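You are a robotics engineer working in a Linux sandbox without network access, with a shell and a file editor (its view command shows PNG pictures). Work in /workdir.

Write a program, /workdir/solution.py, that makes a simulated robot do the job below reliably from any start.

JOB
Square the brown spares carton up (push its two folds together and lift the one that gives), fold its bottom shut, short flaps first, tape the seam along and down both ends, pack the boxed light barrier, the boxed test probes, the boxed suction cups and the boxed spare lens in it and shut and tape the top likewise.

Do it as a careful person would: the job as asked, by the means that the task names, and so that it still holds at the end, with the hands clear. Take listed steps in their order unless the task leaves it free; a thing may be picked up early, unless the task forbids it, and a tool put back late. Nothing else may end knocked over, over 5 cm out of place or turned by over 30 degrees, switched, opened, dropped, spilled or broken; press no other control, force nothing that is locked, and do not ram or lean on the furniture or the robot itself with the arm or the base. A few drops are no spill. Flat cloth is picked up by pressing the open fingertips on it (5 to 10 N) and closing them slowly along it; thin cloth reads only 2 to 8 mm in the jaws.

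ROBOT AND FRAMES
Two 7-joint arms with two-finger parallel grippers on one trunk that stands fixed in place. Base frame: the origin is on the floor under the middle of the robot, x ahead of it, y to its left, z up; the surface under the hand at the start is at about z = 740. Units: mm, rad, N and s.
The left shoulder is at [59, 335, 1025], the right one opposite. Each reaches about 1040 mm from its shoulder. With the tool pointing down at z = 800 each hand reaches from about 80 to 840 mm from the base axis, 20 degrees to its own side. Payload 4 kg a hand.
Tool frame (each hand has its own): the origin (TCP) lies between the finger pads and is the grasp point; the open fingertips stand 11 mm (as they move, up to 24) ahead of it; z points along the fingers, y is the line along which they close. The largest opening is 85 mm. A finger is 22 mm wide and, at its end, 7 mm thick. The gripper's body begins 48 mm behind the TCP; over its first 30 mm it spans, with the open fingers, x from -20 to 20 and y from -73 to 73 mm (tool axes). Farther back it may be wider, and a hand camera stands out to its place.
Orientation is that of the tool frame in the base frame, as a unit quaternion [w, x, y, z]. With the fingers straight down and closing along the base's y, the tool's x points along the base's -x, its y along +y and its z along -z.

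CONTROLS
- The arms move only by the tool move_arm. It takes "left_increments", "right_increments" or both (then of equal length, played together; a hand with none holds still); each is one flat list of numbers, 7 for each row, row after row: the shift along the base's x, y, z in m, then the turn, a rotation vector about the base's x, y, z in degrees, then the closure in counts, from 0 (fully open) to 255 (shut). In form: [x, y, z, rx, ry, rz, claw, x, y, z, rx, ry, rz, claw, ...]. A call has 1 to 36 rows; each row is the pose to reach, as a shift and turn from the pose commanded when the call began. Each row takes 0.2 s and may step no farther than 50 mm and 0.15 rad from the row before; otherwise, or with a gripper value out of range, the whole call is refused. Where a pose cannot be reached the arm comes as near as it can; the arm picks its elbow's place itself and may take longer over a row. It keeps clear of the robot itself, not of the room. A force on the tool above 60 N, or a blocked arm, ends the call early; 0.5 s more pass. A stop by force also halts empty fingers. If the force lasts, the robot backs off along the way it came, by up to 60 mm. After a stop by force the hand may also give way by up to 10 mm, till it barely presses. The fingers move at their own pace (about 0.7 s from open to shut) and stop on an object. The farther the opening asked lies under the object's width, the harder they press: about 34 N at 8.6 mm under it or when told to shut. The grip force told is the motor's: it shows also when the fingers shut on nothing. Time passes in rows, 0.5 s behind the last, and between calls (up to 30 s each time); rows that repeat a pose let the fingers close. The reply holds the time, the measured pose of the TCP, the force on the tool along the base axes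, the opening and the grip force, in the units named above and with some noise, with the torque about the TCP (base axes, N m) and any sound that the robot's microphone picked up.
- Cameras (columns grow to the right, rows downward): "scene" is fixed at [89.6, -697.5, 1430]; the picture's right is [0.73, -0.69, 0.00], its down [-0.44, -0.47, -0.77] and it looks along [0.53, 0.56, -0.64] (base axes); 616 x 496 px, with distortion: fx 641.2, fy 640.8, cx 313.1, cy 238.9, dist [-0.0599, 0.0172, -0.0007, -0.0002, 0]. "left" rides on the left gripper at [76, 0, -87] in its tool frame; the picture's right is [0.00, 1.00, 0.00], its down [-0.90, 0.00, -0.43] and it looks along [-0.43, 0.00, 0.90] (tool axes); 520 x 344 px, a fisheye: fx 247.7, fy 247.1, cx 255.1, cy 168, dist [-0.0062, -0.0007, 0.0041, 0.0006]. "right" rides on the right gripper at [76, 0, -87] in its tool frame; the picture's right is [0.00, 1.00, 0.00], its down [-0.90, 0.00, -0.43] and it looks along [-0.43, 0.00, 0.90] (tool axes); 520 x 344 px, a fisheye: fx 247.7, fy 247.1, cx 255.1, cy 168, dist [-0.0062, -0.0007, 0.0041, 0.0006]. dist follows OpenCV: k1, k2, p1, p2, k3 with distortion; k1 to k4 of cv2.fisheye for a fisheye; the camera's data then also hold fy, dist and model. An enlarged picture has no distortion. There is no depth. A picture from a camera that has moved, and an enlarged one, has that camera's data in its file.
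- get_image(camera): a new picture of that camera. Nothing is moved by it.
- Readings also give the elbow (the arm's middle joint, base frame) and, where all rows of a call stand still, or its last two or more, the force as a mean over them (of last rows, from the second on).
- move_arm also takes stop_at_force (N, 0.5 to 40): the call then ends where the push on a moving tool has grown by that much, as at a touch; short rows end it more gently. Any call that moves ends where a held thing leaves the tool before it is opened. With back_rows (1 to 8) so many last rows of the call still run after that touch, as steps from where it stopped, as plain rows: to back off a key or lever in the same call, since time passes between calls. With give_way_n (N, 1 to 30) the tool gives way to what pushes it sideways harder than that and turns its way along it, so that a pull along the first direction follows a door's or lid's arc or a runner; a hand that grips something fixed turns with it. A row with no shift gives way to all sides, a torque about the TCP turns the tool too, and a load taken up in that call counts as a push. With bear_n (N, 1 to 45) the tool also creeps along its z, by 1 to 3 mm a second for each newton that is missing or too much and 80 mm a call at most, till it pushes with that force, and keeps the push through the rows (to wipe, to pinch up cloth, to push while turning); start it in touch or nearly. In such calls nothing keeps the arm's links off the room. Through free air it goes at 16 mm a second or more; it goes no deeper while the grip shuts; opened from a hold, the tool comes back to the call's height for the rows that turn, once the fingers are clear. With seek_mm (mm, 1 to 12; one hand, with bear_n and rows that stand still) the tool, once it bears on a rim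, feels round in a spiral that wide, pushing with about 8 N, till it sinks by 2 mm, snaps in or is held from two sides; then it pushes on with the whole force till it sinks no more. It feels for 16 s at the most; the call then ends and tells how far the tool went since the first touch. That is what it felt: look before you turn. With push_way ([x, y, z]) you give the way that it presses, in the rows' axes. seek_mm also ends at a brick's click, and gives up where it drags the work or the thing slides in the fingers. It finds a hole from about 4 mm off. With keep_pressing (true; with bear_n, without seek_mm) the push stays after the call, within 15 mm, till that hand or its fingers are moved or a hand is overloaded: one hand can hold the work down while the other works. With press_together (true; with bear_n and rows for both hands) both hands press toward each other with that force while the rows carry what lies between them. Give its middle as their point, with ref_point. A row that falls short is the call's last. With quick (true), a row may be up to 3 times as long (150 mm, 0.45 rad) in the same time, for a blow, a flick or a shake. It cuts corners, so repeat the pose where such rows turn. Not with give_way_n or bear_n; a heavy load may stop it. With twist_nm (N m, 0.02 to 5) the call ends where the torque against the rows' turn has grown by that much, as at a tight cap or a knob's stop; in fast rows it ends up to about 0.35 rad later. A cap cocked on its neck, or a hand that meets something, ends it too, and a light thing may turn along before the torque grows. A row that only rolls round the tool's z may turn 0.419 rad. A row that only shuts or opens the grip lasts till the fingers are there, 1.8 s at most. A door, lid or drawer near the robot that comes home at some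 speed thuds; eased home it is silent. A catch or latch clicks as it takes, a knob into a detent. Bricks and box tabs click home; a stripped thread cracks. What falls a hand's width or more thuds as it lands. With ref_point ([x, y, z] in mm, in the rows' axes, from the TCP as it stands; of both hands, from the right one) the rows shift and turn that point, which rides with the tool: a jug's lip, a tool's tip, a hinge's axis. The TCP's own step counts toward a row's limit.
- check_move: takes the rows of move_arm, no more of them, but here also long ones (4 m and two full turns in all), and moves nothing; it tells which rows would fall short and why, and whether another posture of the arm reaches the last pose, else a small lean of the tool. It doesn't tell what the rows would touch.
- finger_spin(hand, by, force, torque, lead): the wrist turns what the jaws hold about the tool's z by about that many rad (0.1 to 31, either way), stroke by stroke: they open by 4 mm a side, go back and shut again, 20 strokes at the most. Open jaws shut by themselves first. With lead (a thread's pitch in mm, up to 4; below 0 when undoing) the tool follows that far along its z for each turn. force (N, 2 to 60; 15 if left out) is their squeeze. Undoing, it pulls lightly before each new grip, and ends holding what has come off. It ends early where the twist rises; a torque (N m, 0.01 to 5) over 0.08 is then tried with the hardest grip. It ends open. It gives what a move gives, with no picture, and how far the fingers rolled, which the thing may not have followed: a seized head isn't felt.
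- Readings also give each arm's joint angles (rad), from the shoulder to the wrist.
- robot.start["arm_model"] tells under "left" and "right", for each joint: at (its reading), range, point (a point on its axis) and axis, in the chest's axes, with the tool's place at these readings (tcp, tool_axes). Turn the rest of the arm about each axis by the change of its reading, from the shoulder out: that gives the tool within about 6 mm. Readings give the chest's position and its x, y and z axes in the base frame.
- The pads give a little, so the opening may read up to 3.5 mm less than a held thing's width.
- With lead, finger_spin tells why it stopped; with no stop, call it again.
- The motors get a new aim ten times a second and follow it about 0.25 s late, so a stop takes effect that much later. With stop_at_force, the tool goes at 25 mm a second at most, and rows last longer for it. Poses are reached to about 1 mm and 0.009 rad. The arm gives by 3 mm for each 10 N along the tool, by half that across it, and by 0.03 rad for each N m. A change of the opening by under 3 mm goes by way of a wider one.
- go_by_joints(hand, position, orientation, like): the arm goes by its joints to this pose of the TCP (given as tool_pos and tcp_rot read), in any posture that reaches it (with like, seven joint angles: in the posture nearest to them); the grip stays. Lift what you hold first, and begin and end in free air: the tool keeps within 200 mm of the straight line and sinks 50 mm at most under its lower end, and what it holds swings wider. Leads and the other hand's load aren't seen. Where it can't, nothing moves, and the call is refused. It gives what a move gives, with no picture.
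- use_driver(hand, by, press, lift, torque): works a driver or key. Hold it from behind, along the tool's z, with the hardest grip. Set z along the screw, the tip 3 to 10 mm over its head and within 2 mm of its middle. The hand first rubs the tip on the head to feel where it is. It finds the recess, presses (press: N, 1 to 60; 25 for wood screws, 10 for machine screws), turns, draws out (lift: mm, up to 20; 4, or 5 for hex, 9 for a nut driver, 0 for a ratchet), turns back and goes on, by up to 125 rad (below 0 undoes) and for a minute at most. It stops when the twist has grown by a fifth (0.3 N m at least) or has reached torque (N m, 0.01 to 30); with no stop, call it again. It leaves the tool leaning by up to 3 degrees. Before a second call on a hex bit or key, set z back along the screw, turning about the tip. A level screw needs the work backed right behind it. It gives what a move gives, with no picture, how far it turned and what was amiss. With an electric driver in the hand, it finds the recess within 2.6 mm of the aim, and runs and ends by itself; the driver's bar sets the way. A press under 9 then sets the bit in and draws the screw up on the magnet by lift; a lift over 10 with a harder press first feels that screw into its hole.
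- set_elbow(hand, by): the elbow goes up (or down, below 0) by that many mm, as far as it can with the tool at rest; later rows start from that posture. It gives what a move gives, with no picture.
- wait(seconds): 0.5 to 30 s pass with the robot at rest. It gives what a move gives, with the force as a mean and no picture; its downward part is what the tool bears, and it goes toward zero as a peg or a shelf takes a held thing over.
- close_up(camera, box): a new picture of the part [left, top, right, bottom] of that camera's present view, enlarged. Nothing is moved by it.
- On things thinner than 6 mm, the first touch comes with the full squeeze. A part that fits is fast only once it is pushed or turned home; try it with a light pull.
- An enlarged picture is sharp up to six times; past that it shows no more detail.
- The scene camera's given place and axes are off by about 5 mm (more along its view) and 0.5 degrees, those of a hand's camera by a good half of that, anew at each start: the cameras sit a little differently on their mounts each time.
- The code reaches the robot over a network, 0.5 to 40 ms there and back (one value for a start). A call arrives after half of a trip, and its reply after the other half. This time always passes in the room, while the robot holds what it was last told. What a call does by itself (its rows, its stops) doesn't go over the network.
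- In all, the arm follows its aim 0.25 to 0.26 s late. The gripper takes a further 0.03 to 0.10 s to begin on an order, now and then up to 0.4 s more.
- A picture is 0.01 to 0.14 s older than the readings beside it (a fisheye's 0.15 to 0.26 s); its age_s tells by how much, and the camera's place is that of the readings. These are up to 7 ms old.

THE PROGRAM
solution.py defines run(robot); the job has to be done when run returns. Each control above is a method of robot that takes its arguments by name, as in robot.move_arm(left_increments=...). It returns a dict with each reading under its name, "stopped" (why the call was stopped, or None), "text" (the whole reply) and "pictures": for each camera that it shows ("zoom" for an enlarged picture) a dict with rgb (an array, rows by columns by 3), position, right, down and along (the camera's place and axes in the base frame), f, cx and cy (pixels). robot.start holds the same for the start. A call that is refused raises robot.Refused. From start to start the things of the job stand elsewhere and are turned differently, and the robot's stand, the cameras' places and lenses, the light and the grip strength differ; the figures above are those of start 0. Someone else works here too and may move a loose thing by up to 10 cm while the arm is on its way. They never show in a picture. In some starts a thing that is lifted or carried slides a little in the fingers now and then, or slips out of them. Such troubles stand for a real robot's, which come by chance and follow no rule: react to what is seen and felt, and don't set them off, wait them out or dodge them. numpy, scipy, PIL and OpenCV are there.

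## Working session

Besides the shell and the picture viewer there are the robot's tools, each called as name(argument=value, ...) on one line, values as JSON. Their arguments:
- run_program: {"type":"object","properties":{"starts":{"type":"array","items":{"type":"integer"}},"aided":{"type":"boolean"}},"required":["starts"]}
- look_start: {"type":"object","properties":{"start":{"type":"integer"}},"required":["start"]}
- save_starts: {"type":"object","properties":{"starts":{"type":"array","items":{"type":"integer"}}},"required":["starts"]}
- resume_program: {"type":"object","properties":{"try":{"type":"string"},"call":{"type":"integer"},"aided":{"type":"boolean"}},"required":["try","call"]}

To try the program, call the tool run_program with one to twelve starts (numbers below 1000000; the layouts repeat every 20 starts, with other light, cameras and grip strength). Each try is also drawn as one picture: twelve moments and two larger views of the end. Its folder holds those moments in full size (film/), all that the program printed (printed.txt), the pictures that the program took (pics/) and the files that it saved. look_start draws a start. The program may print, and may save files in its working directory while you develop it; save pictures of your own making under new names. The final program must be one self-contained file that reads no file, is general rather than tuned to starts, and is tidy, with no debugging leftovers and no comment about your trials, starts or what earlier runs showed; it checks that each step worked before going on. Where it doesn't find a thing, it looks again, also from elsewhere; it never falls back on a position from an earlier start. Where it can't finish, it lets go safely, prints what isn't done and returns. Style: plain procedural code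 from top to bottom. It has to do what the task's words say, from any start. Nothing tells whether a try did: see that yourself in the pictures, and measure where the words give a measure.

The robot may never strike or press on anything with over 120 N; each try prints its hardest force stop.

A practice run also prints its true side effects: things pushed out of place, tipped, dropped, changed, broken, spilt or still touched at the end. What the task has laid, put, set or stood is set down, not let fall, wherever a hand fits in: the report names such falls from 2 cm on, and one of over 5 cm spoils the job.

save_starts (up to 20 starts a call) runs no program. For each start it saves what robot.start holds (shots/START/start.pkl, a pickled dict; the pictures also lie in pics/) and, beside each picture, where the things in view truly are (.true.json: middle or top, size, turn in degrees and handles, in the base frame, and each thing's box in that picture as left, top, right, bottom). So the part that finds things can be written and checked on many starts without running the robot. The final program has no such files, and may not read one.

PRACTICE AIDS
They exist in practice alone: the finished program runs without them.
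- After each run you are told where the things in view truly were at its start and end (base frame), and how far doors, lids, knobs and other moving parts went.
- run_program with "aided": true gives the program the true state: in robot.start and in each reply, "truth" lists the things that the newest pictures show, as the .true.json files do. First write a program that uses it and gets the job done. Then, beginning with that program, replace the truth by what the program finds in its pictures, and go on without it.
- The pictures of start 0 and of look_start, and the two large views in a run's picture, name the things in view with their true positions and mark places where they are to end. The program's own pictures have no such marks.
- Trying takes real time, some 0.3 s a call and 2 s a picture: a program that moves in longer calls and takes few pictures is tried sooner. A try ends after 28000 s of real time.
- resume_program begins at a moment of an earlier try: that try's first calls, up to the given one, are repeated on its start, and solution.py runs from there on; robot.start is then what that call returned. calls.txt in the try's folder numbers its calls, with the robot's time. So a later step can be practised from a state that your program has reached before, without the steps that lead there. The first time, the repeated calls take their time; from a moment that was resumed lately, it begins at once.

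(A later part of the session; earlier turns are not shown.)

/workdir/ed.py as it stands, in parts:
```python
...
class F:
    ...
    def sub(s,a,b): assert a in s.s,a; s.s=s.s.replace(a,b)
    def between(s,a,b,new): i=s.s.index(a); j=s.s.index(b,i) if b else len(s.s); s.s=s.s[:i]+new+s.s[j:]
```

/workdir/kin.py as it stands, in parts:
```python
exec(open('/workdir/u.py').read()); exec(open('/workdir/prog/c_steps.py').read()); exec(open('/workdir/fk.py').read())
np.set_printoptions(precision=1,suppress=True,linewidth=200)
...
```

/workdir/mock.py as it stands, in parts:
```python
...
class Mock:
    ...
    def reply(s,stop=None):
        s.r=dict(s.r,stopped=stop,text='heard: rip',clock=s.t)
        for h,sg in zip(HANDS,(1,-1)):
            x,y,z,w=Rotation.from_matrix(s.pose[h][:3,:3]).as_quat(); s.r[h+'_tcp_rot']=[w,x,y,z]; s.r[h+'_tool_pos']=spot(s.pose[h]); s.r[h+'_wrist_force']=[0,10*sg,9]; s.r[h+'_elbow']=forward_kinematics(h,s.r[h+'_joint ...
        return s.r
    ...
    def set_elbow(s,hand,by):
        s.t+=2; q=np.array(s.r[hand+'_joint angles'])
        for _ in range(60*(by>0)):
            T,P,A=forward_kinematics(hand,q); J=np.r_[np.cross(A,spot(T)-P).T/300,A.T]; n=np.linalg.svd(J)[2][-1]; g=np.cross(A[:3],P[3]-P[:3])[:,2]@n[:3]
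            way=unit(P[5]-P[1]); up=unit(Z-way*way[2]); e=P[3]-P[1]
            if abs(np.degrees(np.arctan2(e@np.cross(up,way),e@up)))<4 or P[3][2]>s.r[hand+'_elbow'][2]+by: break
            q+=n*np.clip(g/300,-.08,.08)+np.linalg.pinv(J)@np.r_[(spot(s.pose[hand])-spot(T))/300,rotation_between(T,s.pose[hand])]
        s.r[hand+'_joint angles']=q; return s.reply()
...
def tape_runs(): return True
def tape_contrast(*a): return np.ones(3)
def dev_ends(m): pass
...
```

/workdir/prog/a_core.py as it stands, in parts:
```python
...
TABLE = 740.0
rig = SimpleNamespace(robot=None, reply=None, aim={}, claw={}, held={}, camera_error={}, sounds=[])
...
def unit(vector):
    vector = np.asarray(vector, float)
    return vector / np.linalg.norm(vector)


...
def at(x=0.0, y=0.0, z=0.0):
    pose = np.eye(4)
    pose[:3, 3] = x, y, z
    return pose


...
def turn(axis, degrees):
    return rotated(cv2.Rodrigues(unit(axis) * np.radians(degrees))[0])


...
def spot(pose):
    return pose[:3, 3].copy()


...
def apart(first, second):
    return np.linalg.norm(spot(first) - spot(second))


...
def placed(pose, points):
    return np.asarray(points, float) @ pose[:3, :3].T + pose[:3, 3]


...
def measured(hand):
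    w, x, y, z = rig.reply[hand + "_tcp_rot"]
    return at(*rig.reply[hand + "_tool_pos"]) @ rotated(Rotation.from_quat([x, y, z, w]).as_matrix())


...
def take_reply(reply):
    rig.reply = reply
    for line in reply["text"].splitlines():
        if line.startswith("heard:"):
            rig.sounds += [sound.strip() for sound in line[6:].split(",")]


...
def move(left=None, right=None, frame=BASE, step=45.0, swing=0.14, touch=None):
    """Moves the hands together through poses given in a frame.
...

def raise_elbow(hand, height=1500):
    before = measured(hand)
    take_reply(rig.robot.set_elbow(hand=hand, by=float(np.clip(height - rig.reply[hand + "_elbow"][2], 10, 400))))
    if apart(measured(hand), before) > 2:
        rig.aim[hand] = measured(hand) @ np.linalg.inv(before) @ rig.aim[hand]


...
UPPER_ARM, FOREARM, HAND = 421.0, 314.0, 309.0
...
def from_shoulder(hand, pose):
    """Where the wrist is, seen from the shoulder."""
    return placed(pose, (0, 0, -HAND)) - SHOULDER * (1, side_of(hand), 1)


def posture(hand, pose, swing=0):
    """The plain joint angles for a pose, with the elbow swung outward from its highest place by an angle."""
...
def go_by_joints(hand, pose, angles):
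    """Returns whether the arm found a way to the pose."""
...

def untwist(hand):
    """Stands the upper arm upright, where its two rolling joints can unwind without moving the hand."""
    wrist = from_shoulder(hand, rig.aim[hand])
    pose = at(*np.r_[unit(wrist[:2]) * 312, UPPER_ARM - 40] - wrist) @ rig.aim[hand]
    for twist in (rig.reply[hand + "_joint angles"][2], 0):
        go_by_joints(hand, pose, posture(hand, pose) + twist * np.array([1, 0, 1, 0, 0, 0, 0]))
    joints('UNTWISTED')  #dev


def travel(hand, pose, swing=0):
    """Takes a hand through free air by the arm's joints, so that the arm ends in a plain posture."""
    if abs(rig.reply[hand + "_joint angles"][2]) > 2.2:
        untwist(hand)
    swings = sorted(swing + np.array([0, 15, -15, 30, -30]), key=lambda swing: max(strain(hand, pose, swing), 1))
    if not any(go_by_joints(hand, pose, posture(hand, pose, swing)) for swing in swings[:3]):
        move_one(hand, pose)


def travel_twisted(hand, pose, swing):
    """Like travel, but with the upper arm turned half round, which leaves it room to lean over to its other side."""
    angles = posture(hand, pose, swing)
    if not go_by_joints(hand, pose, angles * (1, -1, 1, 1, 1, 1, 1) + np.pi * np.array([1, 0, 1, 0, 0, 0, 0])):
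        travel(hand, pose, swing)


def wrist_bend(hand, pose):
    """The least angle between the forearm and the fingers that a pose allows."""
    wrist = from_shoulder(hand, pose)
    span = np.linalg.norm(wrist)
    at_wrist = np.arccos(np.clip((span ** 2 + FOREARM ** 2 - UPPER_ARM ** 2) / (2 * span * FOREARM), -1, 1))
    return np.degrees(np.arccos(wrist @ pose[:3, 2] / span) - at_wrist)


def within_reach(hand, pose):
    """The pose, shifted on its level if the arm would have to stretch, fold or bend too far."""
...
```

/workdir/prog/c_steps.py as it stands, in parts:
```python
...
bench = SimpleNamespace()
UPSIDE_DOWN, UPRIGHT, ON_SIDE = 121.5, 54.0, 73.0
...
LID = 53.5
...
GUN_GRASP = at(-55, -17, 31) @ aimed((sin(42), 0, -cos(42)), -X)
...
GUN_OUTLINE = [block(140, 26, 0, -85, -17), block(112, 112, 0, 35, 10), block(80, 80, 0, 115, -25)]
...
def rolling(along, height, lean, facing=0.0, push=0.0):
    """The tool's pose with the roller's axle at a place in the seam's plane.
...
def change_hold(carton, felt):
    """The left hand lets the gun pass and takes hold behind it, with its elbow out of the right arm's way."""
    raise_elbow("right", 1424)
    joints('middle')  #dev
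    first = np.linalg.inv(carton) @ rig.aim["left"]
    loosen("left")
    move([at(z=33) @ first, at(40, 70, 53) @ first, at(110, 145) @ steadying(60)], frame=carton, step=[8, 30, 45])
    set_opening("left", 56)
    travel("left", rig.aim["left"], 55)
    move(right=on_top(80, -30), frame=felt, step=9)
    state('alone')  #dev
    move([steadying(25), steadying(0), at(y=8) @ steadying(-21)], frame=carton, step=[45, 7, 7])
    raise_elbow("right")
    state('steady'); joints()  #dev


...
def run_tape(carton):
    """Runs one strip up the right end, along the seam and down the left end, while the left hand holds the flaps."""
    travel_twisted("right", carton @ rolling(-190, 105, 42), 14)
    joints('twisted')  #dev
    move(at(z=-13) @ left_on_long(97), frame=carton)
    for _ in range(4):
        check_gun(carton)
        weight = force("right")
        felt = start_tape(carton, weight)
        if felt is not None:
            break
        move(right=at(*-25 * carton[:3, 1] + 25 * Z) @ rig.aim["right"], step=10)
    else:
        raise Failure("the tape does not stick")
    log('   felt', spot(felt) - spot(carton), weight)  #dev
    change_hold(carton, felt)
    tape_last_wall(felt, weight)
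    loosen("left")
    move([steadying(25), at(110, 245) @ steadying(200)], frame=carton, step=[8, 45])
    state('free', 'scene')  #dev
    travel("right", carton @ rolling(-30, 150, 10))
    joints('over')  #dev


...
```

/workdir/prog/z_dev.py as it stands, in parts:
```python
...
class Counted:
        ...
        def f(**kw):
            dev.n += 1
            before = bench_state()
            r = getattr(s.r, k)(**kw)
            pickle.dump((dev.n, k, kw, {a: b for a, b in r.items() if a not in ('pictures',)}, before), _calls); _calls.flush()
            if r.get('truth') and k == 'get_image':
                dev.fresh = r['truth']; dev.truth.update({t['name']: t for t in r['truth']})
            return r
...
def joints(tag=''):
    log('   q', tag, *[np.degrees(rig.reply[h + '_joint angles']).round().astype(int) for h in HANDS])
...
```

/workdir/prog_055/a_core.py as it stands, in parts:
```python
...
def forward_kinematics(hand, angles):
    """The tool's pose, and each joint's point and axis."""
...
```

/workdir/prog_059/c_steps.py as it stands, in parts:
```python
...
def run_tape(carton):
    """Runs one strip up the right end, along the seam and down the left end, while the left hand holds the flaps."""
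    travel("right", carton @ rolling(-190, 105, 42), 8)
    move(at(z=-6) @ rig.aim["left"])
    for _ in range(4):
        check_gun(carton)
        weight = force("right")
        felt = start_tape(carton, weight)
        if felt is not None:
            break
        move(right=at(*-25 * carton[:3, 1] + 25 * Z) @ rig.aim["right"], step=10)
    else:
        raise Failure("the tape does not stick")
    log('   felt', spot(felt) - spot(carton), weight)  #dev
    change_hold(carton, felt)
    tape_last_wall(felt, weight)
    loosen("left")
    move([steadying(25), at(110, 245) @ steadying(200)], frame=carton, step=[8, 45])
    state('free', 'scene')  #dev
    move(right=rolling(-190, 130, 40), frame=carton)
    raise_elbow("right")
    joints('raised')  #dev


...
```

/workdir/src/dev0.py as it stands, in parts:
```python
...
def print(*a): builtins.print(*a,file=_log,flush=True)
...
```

```bash
cd /workdir; cat > e1.py <<'EOF'
from ed import F
with F('prog/a_core.py') as f:
    f.between('def raise_elbow(', '    if apart(measured(hand), before)', '''def set_elbow(hand, height):
    before, rise = measured(hand), height - rig.reply[hand + "_elbow"][2]
    if abs(rise) > 10:
        take_reply(rig.robot.set_elbow(hand=hand, by=float(rise)))
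''')
    f.between('def untwist(', 'def travel(', '''def twisted(angles, twist):
    """The angles with the upper arm rolled one way at the shoulder and back at its middle."""
    return angles + twist * np.array([1, 0, 1, 0, 0, 0, 0])


def roll_upper_arm(hand, twist, reach):
    """Stands the upper arm upright, with the wrist a reach away from it, and rolls it without moving the hand."""
    wrist = from_shoulder(hand, rig.aim[hand])
    upright = np.r_[unit(wrist[:2]) * reach, UPPER_ARM - np.sqrt(FOREARM ** 2 - reach ** 2)]
    pose = at(*upright - wrist) @ rig.aim[hand]
    for angle in (rig.reply[hand + "_joint angles"][2], twist):
        go_by_joints(hand, pose, twisted(posture(hand, pose), angle))
    joints('ROLLED')  #dev


''')
    f.sub('        untwist(hand)\n', '        roll_upper_arm(hand, 0, 312)\n')
    f.between('def travel_twisted(', 'def wrist_bend(', '''def travel_twisted(hand, pose, swing):
    """Like travel, but with the upper arm rolled half round, so that it can lean over to its other side later."""
    roll_upper_arm(hand, 2.8, 270)
    if not go_by_joints(hand, pose, twisted(posture(hand, pose, swing) * (1, -1, 1, 1, 1, 1, 1), np.pi)):
        travel(hand, pose, swing)


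''')
with F('prog/c_steps.py') as f:
    f.sub('raise_elbow("right", 1424)', 'set_elbow("right", 1418)')
    f.sub('raise_elbow("right")', 'set_elbow("right", 1500)')
    f.sub('rolling(-190, 105, 42), 14)', 'rolling(-190, 105, 42), 9)')
with F('mock.py') as f:
    f.sub('np.clip(g/300,-.08,.08)', 'np.clip(g/300,-.03,.03)'); f.sub('range(60*(by>0))', 'range(160*(by>0))')
EOF
python3 e1.py && ./mk.sh a_core.py b_vision.py c_steps.py z_dev.py && V=right python3 mock.py 8 | grep -A24 "^lift_gun" | cut -c1-110 | uniq | head -52; python3 mock.py 0 9 14 | cut -c1-300
```

```text
lift_gun r [-64   4  -2 124 -53  55 -70]
roll_upper_arm r JOINTS [-65   1  -3 120 -49  60 -77] dq 7 sink 0 dev 1
roll_upper_arm r JOINTS [ 94   0 161 121 -48  63 -74] dq 164 sink 1 dev 10
travel_twisted r JOINTS [108 -26 162  96 -54  77  68] dq 141 sink 0 dev 7
check_gun r [108 -26 162  96 -54  77  68]
start_tape r [120 -32 163  99 -40  71  64]
start_tape r [120 -29 163  96 -40  76  60]
start_tape r [136  12 141 107  -9  54  19]
start_tape r [134  14 131 107  -3  53   9]
start_tape r [130  16 115 104  -3  56  -4]
change_hold r [111  39  87  86  -4  71 -14]
tape_last_wall r [ 80  46  12  65  42  99 -50]
tape_last_wall r [ 79  47  12  67  42  96 -52]
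tape_last_wall r [ 79  48  11  68  42  95 -54]
tape_last_wall r [ 79  48  11  68  41  94 -54]
tape_last_wall r [ 70  20   8  64  31  93 -45]
run_tape r JOINTS [ -5  -6   1  91 -17  70  16] dq 75 sink 24 dev 34
set_gun_down r JOINTS [-76  14   0 133 -74  67 -35] dq 70 sink 0 dev 44
set_gun_down r [-76  57   0 138 -97  63  16]
set_gun_down r [ -76   65    0  135 -100   64   23]
release r [ -76   65    0  135 -100   64   23]
leave_gun r [-76  47   0 139 -93  62   8]
look_at_gun r [-77  12  -1 132 -72  68 -40]
look_at_gun r JOINTS [ -9   5   0 104  12  68 -75] dq 83 sink 54 dev 86
--
lift_gun r [-64   4  -2 124 -53  55 -70]
roll_upper_arm r JOINTS [-65   1  -3 120 -49  60 -77] dq 7 sink 0 dev 1
roll_upper_arm r JOINTS [ 94   0 161 121 -48  63 -74] dq 164 sink 1 dev 10
travel_twisted r JOINTS [109 -32 164 101 -55  72  78] dq 151 sink 0 dev 13
check_gun r [109 -32 164 101 -55  72  78]
start_tape r [122 -38 166 103 -43  65  72]
start_tape r [122 -34 166 101 -42  69  68]
start_tape r [145   7 145 117  -3  40  12]
start_tape r [144   8 132 117  10  40  -6]
start_tape r [143   3 112 114  21  46 -31]
change_hold r [204 -32 122  95  62  93 -76]
tape_last_wall r [247 -50 171  70  54  98 -62]
tape_last_wall r [247 -52 171  71  54  96 -64]
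tape_last_wall r [247 -53 171  72  54  95 -66]
tape_last_wall r [247 -54 171  72  54  95 -66]
tape_last_wall r [231 -20 164  77  40  85 -55]
roll_upper_arm r JOINTS [225   1 165  98  34  81 -50] dq 22 sink 0 dev 8
roll_upper_arm r JOINTS [ 63  -1  -2  97  34  83 -54] dq 166 sink 6 dev 14
run_tape r JOINTS [ -5  -5   1 103 -19  58  20] dq 74 sink 26 dev 40
set_gun_down r JOINTS [-76  14   0 133 -74  67 -35] dq 70 sink 0 dev 44
set_gun_down r [-76  57   0 138 -97  63  16]
set_gun_down r [ -76   65    0  135 -100   64   23]
release r [ -76   65    0  135 -100   64   23]
leave_gun r [-76  47   0 139 -93  62   8]
The carton is packed, shut and taped.
0 t876 #339 r J1 change_hold; r J1 tape_last_wall; r J3 tape_last_wall; r limit [113   0 180 120 -48  63 -73] roll_upper_arm; r limit [225   1 165  98  34  81 -50] roll_upper_arm; r path sink 54 low 966 dev 85 look_at_gun
The carton is packed, shut and taped.
9 t893 #346 r J1 change_hold; r J1 tape_last_wall; r J3 tape_last_wall; r limit [225   1 165  98  34  81 -50] roll_upper_arm; r path sink 52 low 964 dev 71 look_at_gun
The carton is packed, shut and taped.
14 t966 #361 l near carry; r J1 change_hold; r J1 start_tape; r J1 tape_last_wall; r J3 tape_last_wall; r J6 roll; r limit [157  -1 212 119 -47  68 -68] roll_upper_arm; r limit [229   1 165  98  34  83 -53] roll_upper_arm; r path sink 53 low 961 dev 88 look_at_gun
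```

```bash
cd /workdir; sed -i 's/def tape_contrast(\*a): return np.ones(3)/def tape_contrast(*a): return np.ones(3)*.2/' mock.py; V=right python3 mock.py 14 | grep -A17 "^lift_gun" | cut -c1-110 | grep -v "^tape_last_wall" | head -52; python3 mock.py 0 9 14 2 | grep -v "^The"| cut -c1-300
```

```text
lift_gun r [-50   5  -1 123 -51  59 -66]
roll_upper_arm r JOINTS [ -1  -1  48 121 -47  64 -72] dq 49 sink 0 dev 0
roll_upper_arm r JOINTS [157  -1 212 119 -47  68 -68] dq 164 sink 1 dev 10
travel_twisted r JOINTS [108 -18 155 110 -59  69  70] dq 138 sink 4 dev 21
check_gun r [108 -18 155 110 -59  69  70]
start_tape r [112 -25 152 130 -74  51  95]
start_tape r [111 -19 152 127 -70  55  86]
start_tape r [116  40 135 123 -58  48  53]
start_tape r [116  47 131 121 -56  49  47]
start_tape r [117  56 128 114 -57  56  32]
change_hold r [119  40  77  91  13  54 -36]
run_tape r JOINTS [ 20 -16   2 111   0  37 -13] dq 61 sink 26 dev 42
--
lift_gun r [-50   5  -1 123 -51  59 -66]
roll_upper_arm r JOINTS [ -1  -1  48 121 -47  64 -72] dq 49 sink 0 dev 0
roll_upper_arm r JOINTS [157  -1 212 119 -47  68 -68] dq 164 sink 1 dev 10
travel_twisted r JOINTS [113 -24 161 115 -62  63  82] dq 150 sink 9 dev 19
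check_gun r [113 -24 161 115 -62  63  82]
start_tape r [117 -36 158 133 -83  47 113]
start_tape r [116 -29 157 132 -78  50 103]
start_tape r [124  29 124 133 -63  24  57]
start_tape r [121  40 119 131 -60  28  47]
start_tape r [121  51 115 123 -58  39  31]
change_hold r [115  41  66  97  21  48 -50]
run_tape r JOINTS [ 21 -14   2 122   0  23 -13] dq 60 sink 34 dev 41
0 t872 #338 r limit [113   0 180 120 -48  63 -73] roll_upper_arm; r path sink 67 low 1106 dev 68 run_tape; r path sink 76 low 1029 dev 81 run_tape
9 t888 #345 r path sink 67 low 1106 dev 68 run_tape; r path sink 76 low 1029 dev 81 run_tape
14 t954 #360 l near carry; r limit [157  -1 212 119 -47  68 -68] roll_upper_arm
2 t809 #310 r path sink 67 low 1106 dev 68 run_tape; r path sink 76 low 1029 dev 81 run_tape
```

```bash
cd /workdir; cat > e1.py <<'EOF'
exec(open('/workdir/kin.py').read())
bench.gun=SimpleNamespace(grasp=GUN_GRASP); h='right'
GP=np.vstack([p+(0,0,z) for p in GUN_OUTLINE for z in (0,58)])
def path(q0,q1,C):
    T=[forward_kinematics(h,q0+(q1-q0)*u)[0] for u in np.linspace(0,1,21)]; A,B=spot(T[0]),spot(T[-1])
    dv=max(np.linalg.norm(spot(t)-A-(B-A)*np.clip((spot(t)-A)@(B-A)/((B-A)@(B-A)),0,1)) for t in T); sink=min(A[2],B[2])-min(spot(t)[2] for t in T)
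    G=np.vstack([placed(t@np.linalg.inv(GUN_GRASP),GP) for t in T]); L=placed(np.linalg.inv(C),G); over=(abs(L[:,0])<100)&(abs(L[:,1])<130)
    far=G[G[:,2]<1020]
    return 'sink %.0f dev %.0f clear %.0f x %.0f dq %.0f'%(sink,dv,L[over,2].min()-LID if over.any() else 999,far[:,0].max() if len(far) else 0,np.degrees(abs(q1-q0).max()))
for gy in (-616,-516,-416):
  y=max(gy+269,-190); G=at(439,gy,TABLE)@turn(Z,10)
  if gy==-416: G=at(500,-440,TABLE)@turn(Z,20)
  for mid in (UPRIGHT,UPSIDE_DOWN):
    C=at(455,y,TABLE+mid)@turn(Z,10); goal=within_reach(h,at(z=250)@G@GUN_GRASP); print(gy,mid)
    for ways in ([(175,140,-20),(-190,130,40)],[(120,150,-10),(-190,130,40)],[(100,150,0),(-100,150,25)],[(100,150,0)],[(60,150,10)]):
        Q=[posture(h,C@rolling(*w)) for w in ways]+[posture(h,goal)]
        print('  ',ways,' | '.join(path(a,b,C) for a,b in zip(Q,Q[1:])))
EOF
python3 e1.py
```

```text
-616 54.0
   [(175, 140, -20), (-190, 130, 40)] sink 89 dev 134 clear -11 x 556 dq 151 | sink 0 dev 8 clear 999 x 621 dq 147
   [(120, 150, -10), (-190, 130, 40)] sink 75 dev 132 clear -17 x 552 dq 148 | sink 0 dev 8 clear 999 x 621 dq 147
   [(100, 150, 0), (-100, 150, 25)] sink 79 dev 110 clear -5 x 524 dq 136 | sink 0 dev 21 clear 72 x 625 dq 143
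   [(100, 150, 0)] sink 26 dev 73 clear -17 x 620 dq 118
   [(60, 150, 10)] sink 4 dev 56 clear 24 x 625 dq 90
-616 121.5
   [(175, 140, -20), (-190, 130, 40)] sink 93 dev 131 clear -28 x 545 dq 131 | sink 0 dev 12 clear 999 x 623 dq 137
   [(120, 150, -10), (-190, 130, 40)] sink 76 dev 124 clear -32 x 539 dq 127 | sink 0 dev 12 clear 999 x 623 dq 137
   [(100, 150, 0), (-100, 150, 25)] sink 70 dev 91 clear -15 x 524 dq 112 | sink 0 dev 26 clear 62 x 621 dq 130
   [(100, 150, 0)] sink 5 dev 78 clear -41 x 623 dq 118
   [(60, 150, 10)] sink 0 dev 62 clear 3 x 629 dq 90
-516 54.0
   [(175, 140, -20), (-190, 130, 40)] sink 89 dev 134 clear -11 x 556 dq 151 | sink 0 dev 4 clear 150 x 620 dq 149
   [(120, 150, -10), (-190, 130, 40)] sink 75 dev 132 clear -17 x 552 dq 148 | sink 0 dev 4 clear 150 x 620 dq 149
   [(100, 150, 0), (-100, 150, 25)] sink 79 dev 110 clear -5 x 524 dq 136 | sink 0 dev 12 clear 62 x 618 dq 144
   [(100, 150, 0)] sink 28 dev 70 clear -20 x 606 dq 111
   [(60, 150, 10)] sink 6 dev 40 clear 21 x 610 dq 83
-516 121.5
   [(175, 140, -20), (-190, 130, 40)] sink 93 dev 131 clear -28 x 545 dq 131 | sink 0 dev 7 clear 999 x 619 dq 139
   [(120, 150, -10), (-190, 130, 40)] sink 76 dev 124 clear -32 x 539 dq 127 | sink 0 dev 7 clear 999 x 619 dq 139
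   [(100, 150, 0), (-100, 150, 25)] sink 70 dev 91 clear -15 x 524 dq 112 | sink 0 dev 19 clear 52 x 618 dq 132
   [(100, 150, 0)] sink 6 dev 66 clear -44 x 610 dq 111
   [(60, 150, 10)] sink 0 dev 43 clear -0 x 614 dq 83
-416 54.0
   [(175, 140, -20), (-190, 130, 40)] sink 91 dev 135 clear -14 x 552 dq 151 | sink 0 dev 6 clear 108 x 670 dq 154
   [(120, 150, -10), (-190, 130, 40)] sink 81 dev 139 clear -11 x 552 dq 152 | sink 0 dev 6 clear 108 x 670 dq 154
   [(100, 150, 0), (-100, 150, 25)] sink 81 dev 112 clear -5 x 524 dq 140 | sink 0 dev 6 clear 58 x 669 dq 145
   [(100, 150, 0)] sink 28 dev 77 clear -21 x 669 dq 103
   [(60, 150, 10)] sink 13 dev 45 clear 11 x 669 dq 78
-416 121.5
   [(175, 140, -20), (-190, 130, 40)] sink 95 dev 130 clear -29 x 543 dq 130 | sink 0 dev 8 clear 96 x 671 dq 143
   [(120, 150, -10), (-190, 130, 40)] sink 82 dev 129 clear -28 x 539 dq 130 | sink 0 dev 8 clear 96 x 671 dq 143
   [(100, 150, 0), (-100, 150, 25)] sink 71 dev 92 clear -16 x 524 dq 114 | sink 0 dev 13 clear 52 x 671 dq 131
   [(100, 150, 0)] sink 5 dev 71 clear -45 x 669 dq 100
   [(60, 150, 10)] sink 0 dev 42 clear -9 x 669 dq 78
```

```bash
cd /workdir; cat > e1.py <<'EOF'
from ed import F
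with F('prog/a_core.py') as f:
    f.sub('upright = np.r_[unit(wrist[:2]) * reach, UPPER_ARM', 'upright = np.r_[unit(wrist[:2]) * (reach + 8), UPPER_ARM')
    f.sub('roll_upper_arm(hand, 0, 312)', 'roll_upper_arm(hand, 0, 311)')
with F('prog/c_steps.py') as f:
    f.sub('''    travel("right", carton @ rolling(-30, 150, 10))
''', '''    move(right=rolling(-190, 130, 40), frame=carton)
    set_elbow("right", 1500)
''')
EOF
python3 e1.py && ./mk.sh a_core.py b_vision.py c_steps.py z_dev.py; python3 mock.py 0 9 14 2 4 6 | grep -v "^The"| cut -c1-300; V=right python3 mock.py 14 | grep -B3 -A3 "^roll_upper" | cut -c1-110 | head -22
```

```text
0 t893 #344 
9 t911 #351 
14 t979 #366 l near carry
2 t831 #316 
4 t852 #323 l J7 put_box_down; l J7 release; l J7 take_box
6 t891 #329 
grip_gun r [ -52   47   -3  138 -101   41    7]
grip_gun r [ -52   47   -3  138 -101   41    7]
lift_gun r [-50   5  -1 123 -51  59 -66]
roll_upper_arm r JOINTS [-50   2   0 119 -48  64 -72] dq 6 sink 0 dev 1
roll_upper_arm r JOINTS [109  -1 163 120 -46  67 -69] dq 164 sink 0 dev 10
travel_twisted r JOINTS [108 -18 155 110 -59  69  70] dq 139 sink 0 dev 3
check_gun r [108 -18 155 110 -59  69  70]
start_tape r [112 -25 152 130 -74  51  95]
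--
tape_last_wall r [ 86  52  10  68  55  87 -61]
tape_last_wall r [ 81  24   7  70  48  81 -61]
run_tape r [ 81 -65  67 108  32  47 -19]
roll_upper_arm r JOINTS [110  -1 163  97 -59  88  50] dq 17 sink 0 dev 8
roll_upper_arm r JOINTS [-48   2   0  96 -60  85  48] dq 162 sink 0 dev 7
set_gun_down r JOINTS [-49   5   0 123 -51  60 -66] dq 113 sink 0 dev 20
set_gun_down r [-53  40  -4 138 -93  39  -4]
set_gun_down r [ -52   48   -3  138 -102   41    9]
--
grip_gun r [ -52   47   -3  138 -101   41    7]
grip_gun r [ -52   47   -3  138 -101   41    7]
lift_gun r [-50   5  -1 123 -51  59 -66]
roll_upper_arm r JOINTS [-50   2   0 119 -48  64 -72] dq 6 sink 0 dev 1
```

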